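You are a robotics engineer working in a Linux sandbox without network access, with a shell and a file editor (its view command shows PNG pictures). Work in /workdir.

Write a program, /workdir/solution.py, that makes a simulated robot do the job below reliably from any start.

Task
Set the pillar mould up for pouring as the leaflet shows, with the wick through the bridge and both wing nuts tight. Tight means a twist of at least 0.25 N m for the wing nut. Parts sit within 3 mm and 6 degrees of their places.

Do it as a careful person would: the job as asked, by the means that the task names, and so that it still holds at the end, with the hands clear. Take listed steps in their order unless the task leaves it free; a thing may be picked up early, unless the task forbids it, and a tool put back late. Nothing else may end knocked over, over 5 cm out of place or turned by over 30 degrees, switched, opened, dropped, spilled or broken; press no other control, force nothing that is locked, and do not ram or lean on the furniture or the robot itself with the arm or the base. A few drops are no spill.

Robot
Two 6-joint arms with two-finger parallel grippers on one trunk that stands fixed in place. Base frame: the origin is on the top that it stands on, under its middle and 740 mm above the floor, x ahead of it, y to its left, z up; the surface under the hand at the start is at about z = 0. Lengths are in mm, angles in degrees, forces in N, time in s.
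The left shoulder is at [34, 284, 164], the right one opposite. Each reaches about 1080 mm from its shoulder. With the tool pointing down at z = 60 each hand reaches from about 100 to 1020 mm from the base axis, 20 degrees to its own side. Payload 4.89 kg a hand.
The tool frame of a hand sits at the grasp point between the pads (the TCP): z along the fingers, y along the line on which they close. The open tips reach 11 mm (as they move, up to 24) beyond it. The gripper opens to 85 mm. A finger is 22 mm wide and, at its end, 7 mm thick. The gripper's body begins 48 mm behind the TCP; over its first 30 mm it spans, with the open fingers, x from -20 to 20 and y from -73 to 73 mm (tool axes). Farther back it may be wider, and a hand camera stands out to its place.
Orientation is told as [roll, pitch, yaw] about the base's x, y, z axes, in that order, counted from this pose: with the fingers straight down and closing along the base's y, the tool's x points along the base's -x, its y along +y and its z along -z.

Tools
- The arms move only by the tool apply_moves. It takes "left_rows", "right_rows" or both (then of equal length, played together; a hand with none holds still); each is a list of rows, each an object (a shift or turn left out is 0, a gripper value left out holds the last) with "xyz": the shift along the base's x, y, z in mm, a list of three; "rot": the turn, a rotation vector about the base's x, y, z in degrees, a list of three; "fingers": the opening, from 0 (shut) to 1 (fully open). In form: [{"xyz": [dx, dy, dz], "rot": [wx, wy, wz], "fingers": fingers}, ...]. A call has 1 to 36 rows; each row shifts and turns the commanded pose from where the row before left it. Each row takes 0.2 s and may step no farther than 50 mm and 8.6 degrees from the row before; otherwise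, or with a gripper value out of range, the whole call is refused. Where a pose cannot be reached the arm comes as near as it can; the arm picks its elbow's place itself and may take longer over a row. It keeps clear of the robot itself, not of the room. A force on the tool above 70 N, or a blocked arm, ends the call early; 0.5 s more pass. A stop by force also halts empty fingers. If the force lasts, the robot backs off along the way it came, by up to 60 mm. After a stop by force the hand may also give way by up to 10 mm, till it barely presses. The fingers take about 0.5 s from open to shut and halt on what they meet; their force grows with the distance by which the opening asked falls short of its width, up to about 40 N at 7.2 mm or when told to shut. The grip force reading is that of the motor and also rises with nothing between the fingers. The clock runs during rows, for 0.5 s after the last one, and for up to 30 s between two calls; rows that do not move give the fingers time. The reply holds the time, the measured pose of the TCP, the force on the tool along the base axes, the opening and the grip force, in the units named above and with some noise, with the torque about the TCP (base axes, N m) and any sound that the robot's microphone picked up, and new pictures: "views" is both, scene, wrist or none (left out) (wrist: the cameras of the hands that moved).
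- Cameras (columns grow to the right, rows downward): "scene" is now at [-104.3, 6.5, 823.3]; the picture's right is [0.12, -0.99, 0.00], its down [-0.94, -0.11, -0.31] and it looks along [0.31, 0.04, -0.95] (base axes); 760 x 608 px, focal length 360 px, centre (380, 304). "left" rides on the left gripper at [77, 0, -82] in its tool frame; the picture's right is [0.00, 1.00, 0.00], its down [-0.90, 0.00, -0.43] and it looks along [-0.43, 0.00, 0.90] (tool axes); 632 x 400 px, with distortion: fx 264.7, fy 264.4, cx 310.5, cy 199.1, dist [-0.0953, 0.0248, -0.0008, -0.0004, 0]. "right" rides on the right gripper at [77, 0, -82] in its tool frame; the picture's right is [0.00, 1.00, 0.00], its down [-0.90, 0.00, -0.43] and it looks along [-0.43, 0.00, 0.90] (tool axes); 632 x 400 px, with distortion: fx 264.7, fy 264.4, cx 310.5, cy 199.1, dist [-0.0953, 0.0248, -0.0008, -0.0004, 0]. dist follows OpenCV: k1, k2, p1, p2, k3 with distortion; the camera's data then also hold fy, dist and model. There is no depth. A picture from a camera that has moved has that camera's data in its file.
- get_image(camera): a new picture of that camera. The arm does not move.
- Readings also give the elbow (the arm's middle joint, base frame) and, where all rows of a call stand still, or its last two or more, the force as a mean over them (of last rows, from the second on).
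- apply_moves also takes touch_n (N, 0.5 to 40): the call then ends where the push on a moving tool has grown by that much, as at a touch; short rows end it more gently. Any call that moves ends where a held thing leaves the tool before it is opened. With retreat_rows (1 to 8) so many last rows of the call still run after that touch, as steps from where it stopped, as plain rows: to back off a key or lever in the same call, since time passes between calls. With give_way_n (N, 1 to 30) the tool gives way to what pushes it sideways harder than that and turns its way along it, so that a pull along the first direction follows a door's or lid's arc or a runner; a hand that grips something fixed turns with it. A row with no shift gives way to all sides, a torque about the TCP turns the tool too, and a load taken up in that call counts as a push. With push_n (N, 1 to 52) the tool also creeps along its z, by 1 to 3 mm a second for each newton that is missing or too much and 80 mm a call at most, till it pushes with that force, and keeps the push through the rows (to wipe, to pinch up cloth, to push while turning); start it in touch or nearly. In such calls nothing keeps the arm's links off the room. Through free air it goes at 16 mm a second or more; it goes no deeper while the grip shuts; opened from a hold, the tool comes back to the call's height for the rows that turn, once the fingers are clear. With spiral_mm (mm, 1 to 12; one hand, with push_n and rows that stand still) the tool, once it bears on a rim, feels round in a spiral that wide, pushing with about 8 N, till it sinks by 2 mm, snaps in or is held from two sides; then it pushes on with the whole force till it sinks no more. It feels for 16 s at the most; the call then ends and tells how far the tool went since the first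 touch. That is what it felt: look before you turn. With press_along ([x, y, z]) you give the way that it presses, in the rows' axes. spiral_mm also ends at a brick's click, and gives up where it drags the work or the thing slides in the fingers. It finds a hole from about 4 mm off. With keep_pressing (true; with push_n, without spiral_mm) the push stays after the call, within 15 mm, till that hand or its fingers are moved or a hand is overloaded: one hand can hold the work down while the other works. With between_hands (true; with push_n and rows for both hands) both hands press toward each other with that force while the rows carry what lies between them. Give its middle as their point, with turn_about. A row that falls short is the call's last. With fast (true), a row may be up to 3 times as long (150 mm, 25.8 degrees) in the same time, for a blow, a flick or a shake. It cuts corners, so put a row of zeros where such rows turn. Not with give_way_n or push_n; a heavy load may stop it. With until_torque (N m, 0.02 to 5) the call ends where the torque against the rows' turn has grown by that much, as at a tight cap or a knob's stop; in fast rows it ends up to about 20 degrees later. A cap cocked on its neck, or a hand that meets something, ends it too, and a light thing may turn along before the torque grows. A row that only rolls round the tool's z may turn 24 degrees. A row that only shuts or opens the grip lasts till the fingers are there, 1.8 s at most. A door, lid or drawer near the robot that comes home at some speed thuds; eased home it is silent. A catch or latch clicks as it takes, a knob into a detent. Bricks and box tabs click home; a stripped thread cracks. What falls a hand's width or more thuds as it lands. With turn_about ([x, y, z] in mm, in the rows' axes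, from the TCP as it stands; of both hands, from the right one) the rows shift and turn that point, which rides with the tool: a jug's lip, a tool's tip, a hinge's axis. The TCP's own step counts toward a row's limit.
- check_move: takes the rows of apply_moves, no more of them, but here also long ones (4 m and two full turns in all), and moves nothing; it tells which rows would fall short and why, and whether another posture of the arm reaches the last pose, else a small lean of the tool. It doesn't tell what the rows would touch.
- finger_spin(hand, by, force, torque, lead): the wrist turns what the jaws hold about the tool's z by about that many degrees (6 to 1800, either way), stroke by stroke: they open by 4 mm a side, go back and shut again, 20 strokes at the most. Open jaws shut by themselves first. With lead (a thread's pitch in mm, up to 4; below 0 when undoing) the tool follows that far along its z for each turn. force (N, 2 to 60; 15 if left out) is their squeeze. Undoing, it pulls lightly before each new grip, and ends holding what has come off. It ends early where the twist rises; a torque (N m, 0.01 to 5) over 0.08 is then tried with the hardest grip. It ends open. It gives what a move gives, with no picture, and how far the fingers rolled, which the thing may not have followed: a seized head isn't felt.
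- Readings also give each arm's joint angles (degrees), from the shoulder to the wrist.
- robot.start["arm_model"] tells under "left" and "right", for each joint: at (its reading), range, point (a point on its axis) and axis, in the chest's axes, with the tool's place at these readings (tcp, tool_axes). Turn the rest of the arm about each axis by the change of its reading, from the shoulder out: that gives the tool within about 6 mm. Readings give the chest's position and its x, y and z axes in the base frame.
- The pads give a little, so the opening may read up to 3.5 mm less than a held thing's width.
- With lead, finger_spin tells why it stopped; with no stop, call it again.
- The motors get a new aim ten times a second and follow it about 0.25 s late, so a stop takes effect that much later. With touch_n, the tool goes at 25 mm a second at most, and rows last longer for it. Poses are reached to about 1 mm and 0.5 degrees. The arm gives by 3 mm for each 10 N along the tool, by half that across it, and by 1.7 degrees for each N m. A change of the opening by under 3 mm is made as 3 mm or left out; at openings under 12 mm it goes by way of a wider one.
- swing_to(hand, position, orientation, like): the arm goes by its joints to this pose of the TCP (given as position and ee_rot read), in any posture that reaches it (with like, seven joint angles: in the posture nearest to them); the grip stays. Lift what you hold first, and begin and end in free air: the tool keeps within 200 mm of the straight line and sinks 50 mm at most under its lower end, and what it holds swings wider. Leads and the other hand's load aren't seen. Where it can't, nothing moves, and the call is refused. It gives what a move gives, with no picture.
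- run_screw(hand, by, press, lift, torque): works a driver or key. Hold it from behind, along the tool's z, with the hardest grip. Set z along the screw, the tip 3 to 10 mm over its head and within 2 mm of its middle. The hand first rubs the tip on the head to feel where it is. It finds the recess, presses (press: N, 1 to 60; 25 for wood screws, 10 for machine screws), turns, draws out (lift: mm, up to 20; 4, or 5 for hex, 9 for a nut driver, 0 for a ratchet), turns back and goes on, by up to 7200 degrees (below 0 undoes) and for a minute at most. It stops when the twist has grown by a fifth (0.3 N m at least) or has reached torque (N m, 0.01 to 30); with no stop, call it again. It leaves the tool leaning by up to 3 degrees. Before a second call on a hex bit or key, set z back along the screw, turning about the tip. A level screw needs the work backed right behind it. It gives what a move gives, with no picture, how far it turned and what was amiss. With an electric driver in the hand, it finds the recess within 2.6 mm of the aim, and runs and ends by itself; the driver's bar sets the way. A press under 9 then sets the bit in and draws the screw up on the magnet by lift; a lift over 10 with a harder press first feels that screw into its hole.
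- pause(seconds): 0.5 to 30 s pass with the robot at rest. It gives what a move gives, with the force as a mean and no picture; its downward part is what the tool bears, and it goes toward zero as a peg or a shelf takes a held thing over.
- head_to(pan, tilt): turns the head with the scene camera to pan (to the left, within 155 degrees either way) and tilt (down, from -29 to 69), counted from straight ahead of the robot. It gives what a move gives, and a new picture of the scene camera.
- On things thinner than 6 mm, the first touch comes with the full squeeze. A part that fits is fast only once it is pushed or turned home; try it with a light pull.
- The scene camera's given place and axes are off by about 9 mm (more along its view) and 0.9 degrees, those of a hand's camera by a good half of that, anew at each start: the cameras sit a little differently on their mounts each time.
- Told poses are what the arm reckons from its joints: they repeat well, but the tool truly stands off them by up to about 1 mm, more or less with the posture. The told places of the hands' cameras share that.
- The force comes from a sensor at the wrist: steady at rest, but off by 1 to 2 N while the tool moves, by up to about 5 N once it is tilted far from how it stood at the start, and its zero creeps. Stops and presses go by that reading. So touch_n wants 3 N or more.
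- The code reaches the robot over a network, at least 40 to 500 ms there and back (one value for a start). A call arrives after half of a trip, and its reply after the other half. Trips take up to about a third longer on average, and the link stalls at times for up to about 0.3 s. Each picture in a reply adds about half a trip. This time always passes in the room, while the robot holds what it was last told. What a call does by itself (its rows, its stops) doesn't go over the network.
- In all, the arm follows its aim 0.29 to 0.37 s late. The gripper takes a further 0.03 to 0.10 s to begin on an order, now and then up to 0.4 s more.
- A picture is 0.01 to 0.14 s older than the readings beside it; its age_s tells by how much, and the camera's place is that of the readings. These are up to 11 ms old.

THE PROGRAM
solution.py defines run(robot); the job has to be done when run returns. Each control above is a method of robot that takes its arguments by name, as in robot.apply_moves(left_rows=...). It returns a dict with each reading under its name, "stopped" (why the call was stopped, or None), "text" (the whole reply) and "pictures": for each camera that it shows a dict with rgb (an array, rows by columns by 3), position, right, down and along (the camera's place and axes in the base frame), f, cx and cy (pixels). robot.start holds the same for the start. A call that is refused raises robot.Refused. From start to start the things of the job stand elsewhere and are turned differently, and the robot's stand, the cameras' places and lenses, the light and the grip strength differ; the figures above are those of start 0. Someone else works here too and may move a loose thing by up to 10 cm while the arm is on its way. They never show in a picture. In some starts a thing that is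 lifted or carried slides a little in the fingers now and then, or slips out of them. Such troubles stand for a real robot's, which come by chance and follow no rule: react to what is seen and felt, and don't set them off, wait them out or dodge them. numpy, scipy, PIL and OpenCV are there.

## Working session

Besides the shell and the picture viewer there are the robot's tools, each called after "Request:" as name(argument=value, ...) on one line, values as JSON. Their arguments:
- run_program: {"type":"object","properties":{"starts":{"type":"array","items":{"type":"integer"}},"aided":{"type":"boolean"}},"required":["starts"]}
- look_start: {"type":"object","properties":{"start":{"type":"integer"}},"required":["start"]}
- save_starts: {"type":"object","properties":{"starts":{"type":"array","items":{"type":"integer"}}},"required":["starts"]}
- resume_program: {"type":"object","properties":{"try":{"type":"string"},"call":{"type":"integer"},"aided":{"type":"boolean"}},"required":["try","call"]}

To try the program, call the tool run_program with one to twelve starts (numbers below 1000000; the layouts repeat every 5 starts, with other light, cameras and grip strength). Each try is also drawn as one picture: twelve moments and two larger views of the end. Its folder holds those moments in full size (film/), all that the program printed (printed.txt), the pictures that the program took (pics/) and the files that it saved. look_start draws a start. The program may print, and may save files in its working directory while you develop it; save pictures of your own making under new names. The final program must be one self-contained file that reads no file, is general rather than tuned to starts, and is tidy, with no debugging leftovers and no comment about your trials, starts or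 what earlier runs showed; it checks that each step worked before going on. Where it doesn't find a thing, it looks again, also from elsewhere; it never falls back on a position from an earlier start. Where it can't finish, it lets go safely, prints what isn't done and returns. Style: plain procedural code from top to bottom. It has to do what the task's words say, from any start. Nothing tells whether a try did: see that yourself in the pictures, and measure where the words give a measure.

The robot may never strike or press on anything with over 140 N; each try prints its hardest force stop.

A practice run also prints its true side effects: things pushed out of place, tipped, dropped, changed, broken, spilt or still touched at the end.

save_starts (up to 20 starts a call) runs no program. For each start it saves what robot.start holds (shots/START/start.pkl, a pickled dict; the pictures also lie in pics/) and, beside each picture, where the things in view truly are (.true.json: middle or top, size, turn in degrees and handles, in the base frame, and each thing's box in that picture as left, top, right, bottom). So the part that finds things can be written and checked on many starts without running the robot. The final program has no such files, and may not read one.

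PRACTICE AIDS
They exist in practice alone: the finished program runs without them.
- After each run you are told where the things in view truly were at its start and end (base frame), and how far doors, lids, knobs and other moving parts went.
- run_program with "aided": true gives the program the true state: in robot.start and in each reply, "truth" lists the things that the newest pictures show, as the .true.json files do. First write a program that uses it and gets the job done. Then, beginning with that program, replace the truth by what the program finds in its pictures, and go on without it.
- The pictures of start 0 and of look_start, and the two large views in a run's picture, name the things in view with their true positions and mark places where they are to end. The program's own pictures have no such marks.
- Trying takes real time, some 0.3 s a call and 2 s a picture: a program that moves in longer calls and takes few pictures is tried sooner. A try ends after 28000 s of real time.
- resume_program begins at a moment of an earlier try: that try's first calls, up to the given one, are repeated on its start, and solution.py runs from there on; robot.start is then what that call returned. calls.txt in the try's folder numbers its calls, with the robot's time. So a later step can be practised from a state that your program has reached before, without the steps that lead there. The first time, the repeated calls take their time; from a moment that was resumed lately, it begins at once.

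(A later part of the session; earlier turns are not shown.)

```bash
cd /workdir/runs; grep -v "^LOOK" 038_start20/log.txt | sed -n '/===== seal/,$p' | cut -c1-220 | head -90
```

```text
===== seal
   fit find seal q 0.94 [112.2 286.3  12. ] moved [ 0.7 -0.2  0. ] [0. 0. 0.] err [-0.8 -0.7  0. ] yaw 86 tilt 0
   fit find seal q 0.72 [111.2 290.3   0. ] moved [-0.3 -0.7  0. ] [0. 0. 0.] err [ -1.8   3.3 -12. ] yaw 86 tilt 0
   fit find wick q 0.72 [118.1 202.9  12. ] moved [-0.9  0.4  0. ] [0. 0. 0.] err [-0.9 -0.1  0. ] yaw 86 tilt 0
   fit find wick q 0.62 [117.  204.8   0. ] moved [-0.5  0.8  0. ] [0. 0. 0.] err [ -2.    1.8 -12. ] yaw 86 tilt 0
   fit find shell q 0.86 [200.  210.6  12. ] moved [0.  0.6 0. ] [0.  0.  5.3] err [-1.4 -0.4  0. ] yaw 1 tilt 0
   fit find shell q 0.74 [193.9 298.4  12. ] moved [-0.1 -0.1  0. ] [0.  0.  2.6] err [-0.5 -0.7  0. ] yaw -1 tilt 0
   fit find shell q 0.39 [222.9 186.7  12. ] moved [-1.1  1.9  0. ] [0.  0.  9.8] err [ 21.5 -24.4   0. ] yaw -34 tilt 0
   fit find shell q 0.75 [203.7 213.3   0. ] moved [0.7 0.3 0. ] [ 0.   0.  10.2] err [  2.3   2.2 -12. ] yaw 6 tilt 0
   fit find shell q 0.67 [196.8 304.1   0. ] moved [-0.2 -0.4  0. ] [0.  0.  1.1] err [  2.4   5.  -12. ] yaw -3 tilt 0
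   PLAN seal yaw 150 lean [0. 0. 0.] gap 22
   fit <genexpr> seal q 0.86 [112.2 286.   12. ] moved [-0.   1.2  0. ] [0. 0. 0.] err [-0.8 -1.   0. ] yaw 86 tilt 0
   fit <genexpr> seal q 0.34 [109.8 289.6   0. ] moved [-0.9  0.3  0. ] [0. 0. 0.] err [ -3.2   2.6 -12. ] yaw 86 tilt 0
   fit refit seal q 0.85 [112.2 286.   12. ] moved [ 0. -0.  0.] [0. 0. 0.] err [-0.8 -1.   0. ] yaw 86 tilt 0
   fit refit seal q 0.68 [112.1 286.1  12. ] moved [-0.1  0.1  0. ] [0. 0. 0.] err [-0.9 -0.9  0. ] yaw 86 tilt 0
   grip 3 ok [112.2 286.   45.8] yaw 150 F [-0.2 -0.7  3.3] Tz 0.00 w 40.8 
   WAY seal ground 34.0 [42, 42, 42, 42, 42, 42, 42, 42, 42, 42, 42, 42, 42, 42, 42, 42, 42, 42, 42, 42, 46, 46, 46, 46, 68, 68, 68, 89]
   bring 34 stopped in row 19 (right hand): the held thing left the tool; the comm [ 62.5 125.1  74.8] yaw 142 F [0.4 0.9 0.3] Tz 0.00 w 38.4 
   bring 4 ok [ 62.1 124.9 149.5] yaw 142 F [0.1 0.5 0.1] Tz 0.00 w 52.4 
   bring 1 ok [ 62.  124.5 249.2] yaw 142 F [0.5 0.4 0.3] Tz -0.01 w 0.0 
INJECT seal [ 62.5 125.1  74.8] up 73 lean 50
TROUBLE ( seal: injected drop
   fit follow_stand stand q 0.83 [187.5  29.4   0. ] moved [0.4 0.2 0. ] [0.  0.  0.1] err [-0.5 -0.6  0. ] yaw 1 tilt 0
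   fit follow_stand stand q 0.83 [187.5  29.4   0. ] moved [0.4 0.2 0. ] [0.  0.  0.1] err [-0.5 -0.6  0. ] yaw 1 tilt 0
   fit follow_stand stand q 0.86 [187.   29.7   0. ] moved [-0.3 -0.4  0. ] [ 0.   0.  -0.1] err [-1.  -0.3  0. ] yaw 0 tilt 0
   fit follow_stand stand q 0.86 [187.   29.7   0. ] moved [-0.3 -0.4  0. ] [ 0.   0.  -0.1] err [-1.  -0.3  0. ] yaw 0 tilt 0
   fit follow_stand stand q 0.87 [187.6  29.5   0. ] moved [0.3 0.5 0. ] [ 0.  0. -0.] err [-0.4 -0.5  0. ] yaw 0 tilt 0
   fit follow_stand stand q 0.87 [187.6  29.5   0. ] moved [0.3 0.5 0. ] [ 0.  0. -0.] err [-0.4 -0.5  0. ] yaw 0 tilt 0
   CHANGES [(1609, [67.0, 125.0])] [([64.0, 125.0, 11.0], 0)]
   CHANGES [(724, [66.0, 115.0])] [([64.0, 125.0, 11.0], 0)]
   fit find seal q 0.89 [ 63.  124.6   0. ] moved [0.1 0.8 0. ] [0. 0. 0.] err [-1.  -0.4  0. ] yaw 58 tilt 0
   fit find seal q 0.57 [ 65.7 124.7  12. ] moved [-0.8  0.2  0. ] [0. 0. 0.] err [ 1.7 -0.3 12. ] yaw 58 tilt 0
   fit find seal q 0.90 [ 63.1 124.5   0. ] moved [-0.4  0.   0. ] [0. 0. 0.] err [-0.9 -0.5  0. ] yaw 58 tilt 0
   fit find wick q 0.78 [117.9 202.5  12. ] moved [0.4 0.  0. ] [0. 0. 0.] err [-1.1 -0.5  0. ] yaw 86 tilt 0
   fit find wick q 0.69 [116.8 204.3   0. ] moved [-0.7  0.3  0. ] [0. 0. 0.] err [ -2.2   1.3 -12. ] yaw 86 tilt 0
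   fit find shell q 0.86 [199.6 210.2  12. ] moved [-0.4  0.2  0. ] [0.  0.  5.2] err [-1.8 -0.9  0. ] yaw 1 tilt 0
   fit find shell q 0.73 [193.5 297.9  12. ] moved [ 0.9 -0.8  0. ] [ 0.  0. -7.] err [-0.8 -1.1  0. ] yaw -1 tilt 0
   fit find shell q 0.39 [220.1 182.5  12. ] moved [-0.4 -0.9  0. ] [ 0.   0.  -2.1] err [ 18.7 -28.5   0. ] yaw -46 tilt 0
   fit find shell q 0.75 [203.3 213.    0. ] moved [ 0.2 -0.1  0. ] [0.  0.  7.7] err [  1.9   1.9 -12. ] yaw 14 tilt 0
   fit find shell q 0.70 [196.6 303.7   0. ] moved [ 1.1 -0.8  0. ] [0. 0. 1.] err [  2.2   4.6 -12. ] yaw -3 tilt 0
   fit find shell q 0.43 [ 83.4 131.4   0. ] moved [ 0.6 -0.4  0. ] [ 0.  0. 10.] err [-117.9  -79.6  -12. ] yaw -14 tilt 0
   fit find shell q 0.38 [224.6 182.7   0. ] moved [-0.5 -0.8  0. ] [ 0.   0.  -3.8] err [ 23.2 -28.3 -12. ] yaw -48 tilt 0
   PLAN seal yaw 90 lean [0. 0. 0.] gap 22
   fit <genexpr> seal q 0.23 [ 65.4 125.   12. ] moved [0.8 0.4 0. ] [0. 0. 0.] err [ 1.4 -0.  12. ] yaw 58 tilt 0
   fit <genexpr> seal q 0.82 [ 63.  124.5   0. ] moved [-0.  -0.1  0. ] [0. 0. 0.] err [-1.  -0.5  0. ] yaw 58 tilt 0
   fit refit seal q 0.75 [ 63.1 124.5   0. ] moved [0.  0.1 0. ] [0. 0. 0.] err [-0.9 -0.5  0. ] yaw 58 tilt 0
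   fit refit seal q 0.62 [ 63.2 124.7   0. ] moved [0.1 0.1 0. ] [0. 0. 0.] err [-0.8 -0.3  0. ] yaw 58 tilt 0
   grip 3 ok [ 63.6 124.9  33. ] yaw 90 F [0.1 0.5 0.3] Tz 0.00 w 40.8 
   WAY seal ground 34.0 [42, 42, 42, 42, 42, 42, 47, 47, 47, 69, 69, 69, 111]
   bring 28 ok [187.5  30.  143.5] yaw 53 F [-0.1  0.2 -0.4] Tz 0.01 w 40.8 
   fit follow_held seal q 0.54 [186.7  29.2 110.3] moved [-0.  -0.7 -0.1] [-0.3 -0.   0. ] err [-0.3 -0.8  0.3] yaw 58 tilt 0
   fit follow_held seal q 0.52 [187.1  29.8 109.7] moved [-0.  -0.1  1.8] [ 0.2  0.  -0. ] err [ 0.1 -0.2 -0.3] yaw 57 tilt 0
   fit follow_held seal q 0.30 [187.6  30.3 104.7] moved [ 0.1  0.7 -0.7] [-0.9 -0.   0. ] err [ 0.6  0.3 -5.3] yaw 58 tilt 0
   fit follow_held seal q 0.54 [186.7  29.1 110.4] moved [-0.   0.9  0. ] [ 6.5  0.  -0. ] err [-0.3 -0.9  0.4] yaw 58 tilt 0
   fit follow_held seal q 0.52 [186.9  29.5 110. ] moved [-0.  -2.2 -0.2] [-6.9 -0.   0. ] err [-0.1 -0.5  0. ] yaw 57 tilt 0
   HELD seal [ -1.1   0.  -33.1] [-0.3  0.6  0. ] true [ -0.4   0.3 -33.4] yaw -148 tilt 0
   fit follow_stand stand q 0.82 [187.1  29.3   0. ] moved [ 0.1 -0.5  0. ] [ 0.   0.  -0.1] err [-0.9 -0.7  0. ] yaw 0 tilt 0
   fit follow_stand stand q 0.82 [187.1  29.3   0. ] moved [ 0.1 -0.5  0. ] [ 0.   0.  -0.1] err [-0.9 -0.7  0. ] yaw 0 tilt 0
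   fit follow_held seal q 0.56 [186.   27.9  32.4] moved [-0.2 -1.9  1.5] [-1. -0.  0.] err [-1.  -2.1  1.4] yaw 57 tilt 0
   fit follow_held seal q 0.49 [187.1  29.6  30.7] moved [-0.3  0.1  2.3] [ 0.4  0.  -0. ] err [ 0.1 -0.4 -0.3] yaw 57 tilt 0
   fit follow_held seal q 0.29 [187.7  30.3  25.4] moved [-0.2  1.  -0.5] [-0.9 -0.   0. ] err [ 0.7  0.3 -5.6] yaw 57 tilt 0
   fit follow_held seal q 0.57 [185.9  27.8  32.5] moved [-0.2 -0.3  1.4] [ 5.8  0.  -0. ] err [-1.1 -2.2  1.5] yaw 57 tilt 0
   fit follow_held seal q 0.51 [186.5  28.5  31.7] moved [-0.2 -2.8  1. ] [-7.3 -0.   0. ] err [-0.5 -1.5  0.7] yaw 57 tilt 0
   HELD seal [ -3.    0.3 -31.6] [-0.3  1.6  0. ] true [ -0.7   0.7 -33. ] yaw -147 tilt 0
   fit follow_stand stand q 0.79 [187.1  29.4   0. ] moved [-0.1  0.   0. ] [0.  0.  0.1] err [-0.9 -0.6  0. ] yaw 0 tilt 0
   fit follow_stand stand q 0.79 [187.1  29.4   0. ] moved [-0.1  0.   0. ] [0.  0.  0.1] err [-0.9 -0.6  0. ] yaw 0 tilt 0
   sink 22 stopped in row 14 (right hand): the force on the tool changed by as mu [188.1  30.1  52.5] yaw 53 F [ 0.  -0.1 -0.1] Tz 0.02 w 40.8 
   sink 11 stopped in row 3 (right hand): the force on the tool changed by as muc [188.5  30.4  52.3] yaw 53 F [-0.1  0.3  0.2] Tz 0.03 w 40.8 
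   fit follow_held seal q 0.37 [188.4  30.8  18.1] moved [ 0.1  2.5 -1.1] [ 5.  0. -0.] err [-0.6 -0.2  6.1] yaw 57 tilt 11
   fit follow_held seal q 0.40 [188.1  30.2  16.5] moved [ 0.3  1.8 -0.3] [ 1.6  0.  -0. ] err [-0.9 -0.8  4.5] yaw 57 tilt 11
   fit follow_held seal q 0.41 [187.7  30.7  14.7] moved [-0.3  2.   0.5] [ 1.7  0.  -0. ] err [-1.3 -0.3  2.7] yaw 57 tilt 11
   fit follow_held seal q 0.33 [187.5  29.5  16.4] moved [ 0.1  3.1 -2.5] [ 3.1  0.  -0. ] err [-1.5 -1.5  4.4] yaw 57 tilt 11
   fit follow_held seal q 0.57 [187.7  30.3  21.6] moved [-0.1  0.2  2.2] [ 1.4  0.  -0. ] err [-1.3 -0.7  9.6] yaw 57 tilt 11
   HELD seal [ -1.2   0.4 -30.7] [-0.3 -6.7 -0. ] true [ -0.1  -0.3 -40.3] yaw -147 tilt 11
   lower_onto 6 stopped in row 6 (right hand): the force on the tool changed by as muc [188.2  29.7  50.5] yaw 53 F [-0.2  0.3  0.1] Tz 0.02 w 40.8 
   sink 3 ok [188.2  29.8  50.1] yaw 53 F [1.7 0.7 4.8] Tz 0.02 w 40.8 
   fit follow_held seal q 0.47 [188.4  30.8  18.2] moved [0.3 1.4 1.3] [ 0.4  0.  -0. ] err [0.4 0.8 6.2] yaw 57 tilt 10
   fit follow_held seal q 0.28 [187.1  28.7  14.6] moved [ 0.6 -1.3  0.5] [-0.7 -0.   0. ] err [-0.9 -1.3  2.6] yaw 57 tilt 10
   fit follow_held seal q 0.30 [187.7  30.8  11.6] moved [-0.3  0.6 -0.3] [ 2.5  0.  -0. ] err [-0.3  0.8 -0.4] yaw 57 tilt 10
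   fit follow_held seal q 0.37 [188.   30.2  16.8] moved [ 0.3  2.2 -0.1] [ 3.9  0.  -0. ] err [-0.   0.2  4.8] yaw 57 tilt 10
   fit follow_held seal q 0.67 [188.5  30.9  18.6] moved [ 0.3 -0.1  1.8] [-5.8 -0.   0. ] err [0.5 0.9 6.6] yaw 57 tilt 10
   HELD seal [  0.2   0.1 -31.2] [-0.3 -7.8 -0. ] true [ -1.   -0.1 -37.8] yaw -147 tilt 10
   fit follow_held seal q 0.63 [186.1  28.7  31.9] moved [-0.3 -0.6  2.1] [-0.5 -0.   0. ] err [-0.9 -1.3  0.9] yaw 58 tilt 1
   fit follow_held seal q 0.35 [187.3  30.4  24.9] moved [-0.4  1.8 -2.4] [ 0.5  0.  -0. ] err [ 0.3  0.4 -6.1] yaw 58 tilt 1
   fit follow_held seal q 0.24 [188.4  31.2  22.3] moved [-0.   3.5 -2.6] [ 4.6  0.  -0. ] err [ 1.4  1.2 -8.7] yaw 58 tilt 1
   fit follow_held seal q 0.64 [186.1  28.6  31.9] moved [-0.3  0.9  1.9] [ 6.2  0.  -0. ] err [-0.9 -1.4  0.9] yaw 58 tilt 1
   fit follow_held seal q 0.66 [186.1  28.7  31.8] moved [-0.3 -2.1  2.4] [-7.4 -0.   0. ] err [-0.9 -1.3  0.8] yaw 58 tilt 1
   HELD seal [ -0.8   0.4 -31. ] [-0.3 -7.3 -0. ] true [  0.9   0.5 -31.7] yaw -148 tilt 1
   fit follow_stand stand q 0.71 [186.8  29.4   0. ] moved [ 0.  -0.3  0. ] [0.  0.  0.1] err [-1.2 -0.6  0. ] yaw 0 tilt 0
   fit follow_stand stand q 0.71 [186.8  29.4   0. ] moved [ 0.  -0.3  0. ] [0.  0.  0.1] err [-1.2 -0.6  0. ] yaw 0 tilt 0
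```

```bash
cd /workdir/runs; grep -E "INJECT|TROUBLE|ANY|TURN|CHANGES|=====|sink" 038_start21/log.txt | sed -n '/===== band/,$p' | cut -c1-250; echo; grep -E "INJECT|TROUBLE|ANY|TURN|CHANGES|=====|sink" 038_start23/log.txt | sed -n '/===== bridge/,$p' | cut -c1-250
```

```text
===== band
INJECT band [ 106.  -133.5   53.5] up 67 lean -55
TROUBLE ( band: injected drop
   CHANGES [(238, [102.0, -99.0])] [([100.0, -82.0, 8.0], 180)]
   CHANGES [(228, [102.0, -77.0])] [([100.0, -82.0, 8.0], 180)]
   sink 47 ok [202.6   6.6  92.2] yaw -57 F [0.1 0.2 0.7] Tz 0.02 w 58.0 
===== collar
INJECT collar [ 114.9 -210.5   51.9] up 86 lean -55
TROUBLE ( collar: injected drop
   CHANGES [(594, [184.0, -327.0])] [([184.0, -327.0, 20.0], 162)]
   CHANGES [(379, [184.0, -326.0])] [([184.0, -327.0, 20.0], 162)]
   ANY collar at [ 184.2 -326.9] q 0.60 [ 184.2 -327.    20.1] tilt 17 xz 0.05 [([184.0, -327.0, 20.0], 162)]
TROUBLE ( collar: it lies tilted by 17 degrees; setting it right
   TURN ([184.0, -326.0, 31.0], 83, 5) ([115.0, -271.0, 33.0], 83, 21)
   sink 23 stopped in row 23 (left hand): the force on the tool changed by as muc [ 185.5 -326.    26.7] yaw 82 F [-0.7 -0.4  1.7] Tz 0.04 w 75.9 
   sink 35 stopped in row 21 (left hand): the force on the tool changed by as muc [ 115.2 -270.9   36.8] yaw 82 F [ 0.1 -0.1  0.5] Tz 0.04 w 58.9 
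   CHANGES [(119, [112.0, -288.0])] [([114.0, -277.0, 23.0], 180)]
   CHANGES [(27, [119.0, -299.0])] [([114.0, -277.0, 23.0], 180)]
   sink 19 stopped in row 14 (left hand): the force on the tool changed by as muc [202.5   6.9 126.8] yaw -57 F [ 0.5 -0.8  0.8] Tz 0.02 w 58.4 
   sink 9 stopped in row 6 (left hand): the force on the tool changed by as much [202.5   7.  126.7] yaw -57 F [ 0.1 -1.   0.6] Tz 0.01 w 58.4 
   sink 19 stopped in row 13 (left hand): the force on the tool changed by as muc [202.4   7.  126.5] yaw -58 F [-0.3 -0.6  1. ] Tz 0.02 w 58.4 
   sink 9 stopped in row 6 (left hand): the force on the tool changed by as much [202.6   6.7 126.4] yaw -58 F [-0.4  0.   1.4] Tz 0.03 w 58.4 
   sink 19 stopped in row 14 (left hand): the force on the tool changed by as muc [202.4   6.9 126.3] yaw -57 F [ 0.4 -0.8  0.9] Tz 0.02 w 58.4 
   sink 8 stopped in row 5 (left hand): the force on the tool changed by as much [202.6   6.9 126.3] yaw -57 F [-0.4 -0.9  0.9] Tz 0.03 w 58.4 
   sink 19 stopped in row 14 (left hand): the force on the tool changed by as muc [202.6   6.6 126.6] yaw -57 F [-0.3 -0.9  1.1] Tz 0.02 w 58.4 
   sink 9 stopped in row 6 (left hand): the force on the tool changed by as much [202.6   6.7 126.6] yaw -57 F [ 0.3 -1.2  0.7] Tz 0.02 w 58.4 
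===== bridge
INJECT bridge [ 165.4 -191.1   53. ] up 77 lean 0
TROUBLE ( bridge: injected drop
   CHANGES [(1836, [94.0, -181.0])] [([95.0, -194.0, 16.0], 0)]
   CHANGES [(661, [94.0, -177.0])] [([95.0, -194.0, 16.0], 0)]
   sink 32 stopped in row 11 (left hand): the force on the tool changed by as muc [202.4   7.  164.9] yaw -57 F [-1.  -0.1  0.9] Tz 0.02 w 17.9 
   sink 23 stopped in row 19 (left hand): the force on the tool changed by as muc [202.4   7.3 150.8] yaw -57 F [ 0.4 -1.   2.1] Tz 0.02 w 17.9 
   sink 9 stopped in row 7 (left hand): the force on the tool changed by as much [202.4   7.3 150.8] yaw -57 F [ 0.3 -0.8  2. ] Tz 0.02 w 17.9 
   sink 32 stopped in row 26 (left hand): the force on the tool changed by as muc [201.9   7.4 150.8] yaw -57 F [-0.3 -0.8  1.1] Tz 0.02 w 17.9 
   sink 9 stopped in row 5 (left hand): the force on the tool changed by as much [202.    7.3 150.8] yaw -57 F [-0.3 -0.6  1.9] Tz 0.02 w 17.9 
   sink 9 stopped in row 7 (left hand): the force on the tool changed by as much [202.1   7.1 150.8] yaw -57 F [-0.2 -0.5  2.1] Tz 0.02 w 17.9 
   sink 32 stopped in row 11 (left hand): the force on the tool changed by as muc [201.7   7.9 165. ] yaw -57 F [ 0.4 -1.7 -0.8] Tz 0.01 w 17.9 
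   sink 23 stopped in row 19 (left hand): the force on the tool changed by as muc [201.7   7.9 150.8] yaw -57 F [ 0.5 -0.4  1.9] Tz 0.01 w 17.9 
   sink 9 stopped in row 7 (left hand): the force on the tool changed by as much [201.7   7.9 150.8] yaw -57 F [ 0.  -0.7  2.3] Tz 0.03 w 17.9 
   sink 32 stopped in row 27 (left hand): the force on the tool changed by as muc [202.4   7.3 151. ] yaw -57 F [-0.4 -0.6  1.3] Tz 0.05 w 17.9 
   sink 9 stopped in row 6 (left hand): the force on the tool changed by as much [202.4   7.3 151. ] yaw -57 F [-0.5 -0.4  1.2] Tz 0.03 w 17.9 
   sink 9 stopped in row 7 (left hand): the force on the tool changed by as much [202.5   7.3 151. ] yaw -57 F [-0.7 -0.6  1.7] Tz 0.02 w 17.9 
===== nut
INJECT nut [ 129.6 -131.9   54.8] up 73 lean 55
TROUBLE ( nut: injected drop
   CHANGES [(302, [123.0, -100.0])] [([122.0, -98.0, 8.0], 90), ([42.0, -278.0, 22.0], 0)]
   CHANGES [(187, [124.0, -92.0])] [([122.0, -98.0, 8.0], 90), ([42.0, -278.0, 22.0], 0)]
   ANY nut at [ 123.4 -100.4] q 0.34 [122.2 -97.7   9.9] tilt 86 xz -0.25 [([122.0, -98.0, 8.0], 90), ([42.0, -278.0, 22.0], 0)]
TROUBLE ( nut: it lies tilted by 86 degrees; setting it right
   TURN ([123.0, -97.0, 25.0], 39, -5) ([100.0, -80.0, 23.0], 99, -5)
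   sink 19 ok [123.1 -96.7  20.8] yaw 39 F [-0.6 -0.3  3. ] Tz 0.03 w 54.5 
   sink 35 stopped in row 22 (left hand): the force on the tool changed by as muc [ 99.2 -80.6  23.6] yaw 98 F [ 0.9 -1.2  1.5] Tz 0.04 w 36.3 
   CHANGES [(209, [100.0, -89.0])] [([99.0, -82.0, 8.0], 90), ([42.0, -278.0, 22.0], 0)]
   CHANGES [(168, [102.0, -77.0])] [([99.0, -82.0, 8.0], 90), ([42.0, -278.0, 22.0], 0)]
   ANY nut at [100.1 -89.3] q 0.32 [ 99.  -82.1   7.4] tilt 90 xz -0.29 [([99.0, -82.0, 8.0], 90), ([42.0, -278.0, 22.0], 0)]
TROUBLE ( nut: it lies tilted by 90 degrees; setting it right
   TURN ([99.0, -78.0, 24.0], 97, 5) ([104.0, -81.0, 24.0], 7, 5)
   sink 19 ok [ 97.4 -78.   20.9] yaw 97 F [-0.2 -0.4  3.6] Tz 0.04 w 54.5 
   sink 34 stopped in row 22 (left hand): the force on the tool changed by as muc [104.1 -81.3  24.9] yaw 6 F [ 0.5 -1.1  1.7] Tz 0.01 w 14.7 
   CHANGES [] [([57.0, -70.0, 7.0], 121), ([42.0, -278.0, 22.0], 0)]
   CHANGES [(167, [62.0, -65.0])] [([57.0, -70.0, 7.0], 121), ([42.0, -278.0, 22.0], 0)]
   ANY nut at [ 62.3 -64.7] q 0.43 [ 57.9 -68.9   9.9] tilt 116 xz 0.12 [([57.0, -70.0, 7.0], 121), ([42.0, -278.0, 22.0], 0)]
TROUBLE ( nut: it lies tilted by 116 degrees; setting it right
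   TURN ([59.0, -70.0, 27.0], -49, 15) ([106.0, -192.0, 34.0], -79, 42)
   sink 19 ok [ 58.6 -70.4  22.1] yaw -49 F [ 0.5 -0.1  1.6] Tz 0.04 w 54.1 
   sink 34 stopped in row 21 (left hand): the force on the tool changed by as muc [ 106.5 -191.7   36. ] yaw -79 F [ 1.  -1.   2.2] Tz 0.09 w 37.3 
   CHANGES [(390, [108.0, -183.0])] [([107.0, -183.0, 20.0], 90), ([42.0, -278.0, 22.0], 0)]
   CHANGES [(202, [109.0, -183.0])] [([107.0, -183.0, 20.0], 90), ([42.0, -278.0, 22.0], 0)]
   ANY nut at [ 107.6 -183.2] q 0.43 [ 107.5 -182.9   20.5] tilt 92 xz 0.26 [([107.0, -183.0, 20.0], 90), ([42.0, -278.0, 22.0], 0)]
TROUBLE ( nut: it lies tilted by 92 degrees; setting it right
   TURN ([106.0, -174.0, 38.0], 101, 25) ([118.0, -188.0, 38.0], 161, -47)
   sink 19 ok [ 105.1 -174.9   34.4] yaw 101 F [-0.6 -0.7  2.8] Tz 0.09 w 54.5 
   CHANGES [(232, [94.0, -223.0])] [([93.0, -224.0, 19.0], 121), ([44.0, -278.0, 22.0], 0)]
   CHANGES [(126, [95.0, -220.0])] [([93.0, -224.0, 19.0], 121), ([44.0, -278.0, 22.0], 0)]
   ANY nut at [  93.9 -223.2] q 0.33 [  93.2 -223.8   19.5] tilt 99 xz -0.06 [([93.0, -224.0, 19.0], 121), ([44.0, -278.0, 22.0], 0)]
TROUBLE ( nut: it lies tilted by 99 degrees; setting it right
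TROUBLE ( ENOUGH turns

===== bridge
INJECT bridge [ 252.2 -173.5   54.1] up 88 lean 0
TROUBLE ( bridge: injected drop
   CHANGES [(455, [259.0, -116.0]), (43, [257.0, -144.0]), (243, [251.0, -215.0])] [([253.0, -174.0, 24.0], 0)]
   CHANGES [(210, [259.0, -121.0]), (77, [250.0, -220.0])] [([253.0, -174.0, 24.0], 0)]
   ANY bridge at [ 259.3 -116.4] q 0.69 [ 251.8 -174.4   22.9] tilt 2 xz -0.00 [([253.0, -174.0, 24.0], 0)]
TROUBLE ( bridge: it lies tilted by 2 degrees; setting it right
   TURN ([252.0, -173.0, 44.0], 85, 5) ([245.0, -198.0, 37.0], 85, 5)
   sink 19 stopped in row 19 (left hand): the force on the tool changed by as muc [ 252.2 -172.8   42.7] yaw 85 F [-0.1 -0.7 -0.4] Tz 0.05 w 40.0 
   sink 35 stopped in row 14 (left hand): the force on the tool changed by as muc [ 244.8 -198.    45.1] yaw 85 F [ 0.9 -1.2 -0.6] Tz 0.02 w 18.1 
   CHANGES [(223, [248.0, -150.0]), (29, [237.0, -254.0])] [([245.0, -199.0, 24.0], 0)]
   CHANGES [(73, [249.0, -150.0])] [([245.0, -199.0, 24.0], 0)]
   ANY bridge at [ 247.8 -149.8] q 0.42 [ 243.8 -199.3   23.4] tilt 3 xz 0.01 [([245.0, -199.0, 24.0], 0)]
TROUBLE ( bridge: it lies tilted by 3 degrees; setting it right
   TURN ([244.0, -201.0, 44.0], 85, -5) ([245.0, -201.0, 37.0], 85, -5)
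   sink 19 ok [ 245.1 -201.4   40.3] yaw 85 F [ 0.4 -1.1 -1.8] Tz 0.08 w 40.5 
   sink 35 stopped in row 18 (left hand): the force on the tool changed by as muc [ 245.1 -201.    42.3] yaw 85 F [ 0.9 -0.8 -0.6] Tz 0.07 w 18.1 
   CHANGES [(219, [248.0, -148.0]), (28, [238.0, -255.0])] [([246.0, -198.0, 24.0], 0)]
   CHANGES [(55, [249.0, -148.0])] [([246.0, -198.0, 24.0], 0)]
   ANY bridge at [ 248.4 -148.5] q 0.48 [ 244.6 -199.    23.5] tilt 3 xz 0.01 [([246.0, -198.0, 24.0], 0)]
TROUBLE ( bridge: it lies tilted by 3 degrees; setting it right
   TURN ([244.0, -200.0, 44.0], 85, -5) ([245.0, -201.0, 37.0], 85, -5)
   sink 18 ok [ 244.  -199.9   41.3] yaw 85 F [ 0.4 -0.9 -1.3] Tz 0.06 w 40.0 
   sink 34 stopped in row 17 (left hand): the force on the tool changed by as muc [ 246.  -200.9   43.3] yaw 85 F [ 0.7 -0.7 -0.3] Tz 0.06 w 18.1 
   CHANGES [(161, [249.0, -148.0]), (80, [243.0, -255.0])] [([247.0, -199.0, 24.0], 0)]
   CHANGES [(33, [249.0, -147.0]), (32, [246.0, -261.0])] [([247.0, -199.0, 24.0], 0)]
   ANY bridge at [ 249.5 -147.8] q 0.52 [ 245.3 -200.1   23.8] tilt 3 xz 0.01 [([247.0, -199.0, 24.0], 0)]
TROUBLE ( bridge: it lies tilted by 3 degrees; setting it right
   TURN ([245.0, -202.0, 45.0], 86, -5) ([245.0, -201.0, 37.0], 86, -4)
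   sink 19 ok [ 246.1 -201.4   40.7] yaw 85 F [ 0.8 -0.5 -0.8] Tz 0.06 w 40.0 
   sink 35 stopped in row 17 (left hand): the force on the tool changed by as muc [ 244.9 -200.8   43.2] yaw 85 F [ 0.2 -0.6 -1.4] Tz 0.02 w 18.1 
   CHANGES [(277, [246.0, -153.0]), (43, [240.0, -258.0])] [([245.0, -199.0, 24.0], 0)]
   CHANGES [(90, [249.0, -151.0])] [([245.0, -199.0, 24.0], 0)]
   ANY bridge at [ 245.9 -153.3] q 0.50 [ 243.9 -200.    23.3] tilt 3 xz -0.01 [([245.0, -199.0, 24.0], 0)]
TROUBLE ( bridge: it lies tilted by 3 degrees; setting it right
TROUBLE ( ENOUGH turns
```

```bash
cd /workdir/runs; grep -vE "^LOOK|fit follow|fit find" 038_start20/log.txt | sed -n '/TROUBLE ( seal: inj/,$p' | cut -c1-200 | sed -n 10,50p; echo; grep -vE "fit follow|fit find" 038_start22/log.txt | grep -B12 -A3 "fell short" | cut -c1-220
```

```text
   WAY seal ground 34.0 [42, 42, 42, 42, 42, 42, 47, 47, 47, 69, 69, 69, 111]
   bring 28 ok [187.5  30.  143.5] yaw 53 F [-0.1  0.2 -0.4] Tz 0.01 w 40.8 
   HELD seal [ -1.1   0.  -33.1] [-0.3  0.6  0. ] true [ -0.4   0.3 -33.4] yaw -148 tilt 0
   HELD seal [ -3.    0.3 -31.6] [-0.3  1.6  0. ] true [ -0.7   0.7 -33. ] yaw -147 tilt 0
   sink 22 stopped in row 14 (right hand): the force on the tool changed by as mu [188.1  30.1  52.5] yaw 53 F [ 0.  -0.1 -0.1] Tz 0.02 w 40.8 
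   sink 11 stopped in row 3 (right hand): the force on the tool changed by as muc [188.5  30.4  52.3] yaw 53 F [-0.1  0.3  0.2] Tz 0.03 w 40.8 
   HELD seal [ -1.2   0.4 -30.7] [-0.3 -6.7 -0. ] true [ -0.1  -0.3 -40.3] yaw -147 tilt 11
   lower_onto 6 stopped in row 6 (right hand): the force on the tool changed by as muc [188.2  29.7  50.5] yaw 53 F [-0.2  0.3  0.1] Tz 0.02 w 40.8 
   sink 3 ok [188.2  29.8  50.1] yaw 53 F [1.7 0.7 4.8] Tz 0.02 w 40.8 
   HELD seal [  0.2   0.1 -31.2] [-0.3 -7.8 -0. ] true [ -1.   -0.1 -37.8] yaw -147 tilt 10
   HELD seal [ -0.8   0.4 -31. ] [-0.3 -7.3 -0. ] true [  0.9   0.5 -31.7] yaw -148 tilt 1
   sink 22 stopped in row 12 (right hand): the force on the tool changed by as mu [190.9  33.3  53.1] yaw 53 F [0.3 0.1 0.2] Tz 0.00 w 40.8 
   sink 12 stopped in row 6 (right hand): the force on the tool changed by as muc [190.1  32.8  50.1] yaw 53 F [ 0.1 -0.2  0.5] Tz 0.01 w 40.8 
   HELD seal [  0.5   0.3 -32.6] [ -0.3 -10.6  -0. ] true [  1.9   0.4 -38.3] yaw -148 tilt 11
   lower_onto 6 stopped in row 6 (right hand): the force on the tool changed by as muc [189.6  32.3  48.8] yaw 53 F [0.4 0.5 0.7] Tz 0.01 w 40.8 
   sink 3 ok [189.7  32.4  48.7] yaw 53 F [-0.3 -1.1  5.7] Tz 0.01 w 40.8 
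   HELD seal [  2.    0.3 -35.3] [ -0.3 -10.3  -0. ] true [  1.2   0.9 -36.6] yaw -148 tilt 10
   grip 3 ok [189.7  32.1  48.6] yaw 53 F [0.4 0.3 0.3] Tz 0.01 w 54.4 
   fit seated seal q 0.73 [186.6  27.8  18.3] moved [ 1.9 -0.5  4.3] [0. 0. 0.] err [-1.4 -2.2  5.3] yaw 10 tilt 9
   fit seated seal q 0.69 [186.9  27.4  17.9] moved [ 1.9 -0.6  3.9] [0. 0. 0.] err [-1.1 -2.6  4.9] yaw 10 tilt 9
   fit seated seal q 0.71 [187.2  26.9  20.5] moved [ 2.6 -0.3  6.5] [0. 0. 0.] err [-0.8 -3.1  7.5] yaw 10 tilt 9
TROUBLE ( seal: it does not sit on its seat
   fit seated seal q 0.67 [187.2  26.8  19.9] moved [ 2.4 -0.3  5.9] [0. 0. 0.] err [-0.8 -3.2  6.9] yaw 10 tilt 9
   fit seated seal q 0.72 [186.8  27.7  17.7] moved [ 2.  -0.5  3.7] [ 0.  0. -0.] err [-1.2 -2.3  4.7] yaw 10 tilt 9
   fit seated seal q 0.66 [186.9  27.3  18.7] moved [ 2.1 -0.4  4.7] [ 0.  0. -0.] err [-1.1 -2.7  5.7] yaw 10 tilt 9
   CHANGES [] [([188.0, 30.0, 28.0], 9)]
   CHANGES [(1066, [187.0, 32.0])] [([188.0, 30.0, 28.0], 9)]
TROUBLE ( seal: it lies tilted by 0 degrees; setting it right
TROUBLE ( seal: there is no clear way to stand it up
   fit seated seal q 0.70 [186.6  27.6  18.7] moved [ 2.  -0.7  4.7] [ 0.  0. -0.] err [-1.4 -2.4  5.7] yaw 10 tilt 9
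   fit seated seal q 0.70 [186.8  27.6  18.1] moved [ 1.9 -0.6  4.1] [ 0.  0. -0.] err [-1.2 -2.4  5.1] yaw 10 tilt 9
   fit seated seal q 0.68 [187.2  26.9  19.5] moved [ 2.3 -0.4  5.5] [0. 0. 0.] err [-0.8 -3.1  6.5] yaw 10 tilt 9
   CHANGES [] [([188.0, 30.0, 28.0], 9)]
   CHANGES [(1063, [187.0, 31.0])] [([188.0, 30.0, 28.0], 9)]
TROUBLE ( seal: it lies tilted by 0 degrees; setting it right
TROUBLE ( seal: there is no clear way to stand it up
   fit seated seal q 0.71 [186.7  27.8  18.8] moved [ 2.  -0.7  4.8] [0. 0. 0.] err [-1.3 -2.2  5.8] yaw 10 tilt 9
   fit seated seal q 0.74 [186.5  27.7  18.4] moved [ 2.  -0.7  4.4] [ 0.  0. -0.] err [-1.5 -2.3  5.4] yaw 10 tilt 9
   fit seated seal q 0.71 [187.3  26.7  20.5] moved [ 2.6 -0.3  6.5] [ 0.  0. -0.] err [-0.7 -3.3  7.5] yaw 10 tilt 9
   CHANGES [] [([188.0, 30.0, 28.0], 9)]
   CHANGES [(1041, [187.0, 32.0])] [([188.0, 30.0, 28.0], 9)]

LOOK 234_nut_pick t 1503.3 [  31.9 -229.2   72.6] yaw -90 w 35.7
   fit <genexpr> nut q 0.54 [  31.1 -228.1   12. ] moved [-0.8 -1.3  0. ] [0. 0. 3.] err [-0.9  0.9  0. ] yaw 0 tilt 0
   fit <genexpr> nut q 0.28 [  27.4 -232.1    0. ] moved [ 0.1 -0.6  0. ] [ 0.   0.  -1.5] err [ -4.6  -3.1 -12. ] yaw 5 tilt 0
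   fit refit nut q 0.65 [  31.1 -227.9   12. ] moved [-0.2  0.   0. ] [0.  0.  0.1] err [-0.9  1.1  0. ] yaw 0 tilt 0
LOOK 235_nut_pick t 1507.2 [  30.1 -227.5   39. ] yaw -87 w 35.7
   fit refit nut q 0.59 [  31.  -227.9   12. ] moved [-0.  -0.1  0. ] [0.  0.  0.9] err [-1.   1.1  0. ] yaw 1 tilt 0
   grip 3 ok [  31.6 -228.1   38.9] yaw -86 F [-1.3 -0.2  0. ] Tz 0.01 w 16.0 
LOOK 236_nut_pick t 1514.3 [  31.6 -228.1   38.9] yaw -86 w 16.0
   fit pick nut q 0.43 [  31.1 -227.5   12. ] moved [-0.4 -0.3 -0. ] [ 0.  -0.  -0.5] err [-0.9  1.5 -0. ] yaw 1 tilt 0
   WAY nut ground 20 [53, 43, 28, 28, 28, 28, 28, 28, 28, 28, 28, 28, 28, 28, 28, 28, 28, 28, 28, 28, 28, 28, 28, 28, 28, 28, 28, 28, 28, 28, 28, 28, 28, 33, 41, 54, 63, 75, 147, 160, 160]
   bring 4 ok [  46.6 -227.7   69.5] yaw -90 F [-1.4  0.4 -0.3] Tz 0.03 w 16.0 
   bring 4 ok [  45.9 -226.9  174. ] yaw -90 F [-1.3  0.5 -0.1] Tz -0.07 w 30.0 
TROUBLE ( nut: the arm fell short
   WAY nut ground 20 [58, 58]
   WAY unreachable
   bring 7 ok [  32.2 -228.2   76.5] yaw -86 F [-0.8  0.1 -0.1] Tz 0.03 w 30.0 
```

```bash
cd /workdir/runs; ls | tr '\n' ' '; du -sh .; df -h /workdir | tail -1; grep -h "HELD" 03[4-8]*/log.txt | awk '{print $2}' | sort | uniq -c
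```

```text
002_start1 003_start0 004_start0 005_start0 006_start0 007_start0 008_start0 009_start0 010_start0 011_start0 012_start0 013_start0 014_start0 015_start0 016_start0 017_start0 018_start0 019_start1 019_start2 019_start3 019_start4 020_start5 021_start10 021_start11 021_start12 021_start13 021_start6 021_start7 021_start8 021_start9 022_start10 022_start7 022_start9 023_start9 024_start9 025_start7 026_start9 027_start9 028_start9 029_start7 030_start14 030_start15 030_start16 030_start17 030_start18 030_start19 030_start20 030_start21 030_start22 030_start23 030_start24 030_start9 031_start18 032_start18 033_start18 033_start3 033_start4 034_start4 035_start10 035_start18 035_start19 035_start21 035_start22 036_start10 036_start15 036_start18 036_start19 036_start21 036_start22 036_start24 037_start15 037_start21 037_start22 037_start3 038_start20 038_start21 038_start22 038_start23 6.5G	.
/dev/vda        252G  8.0G   74G  10% /
     24 band
     29 bridge
     31 collar
     32 nut
     49 seal
     52 shell
     49 wick
```

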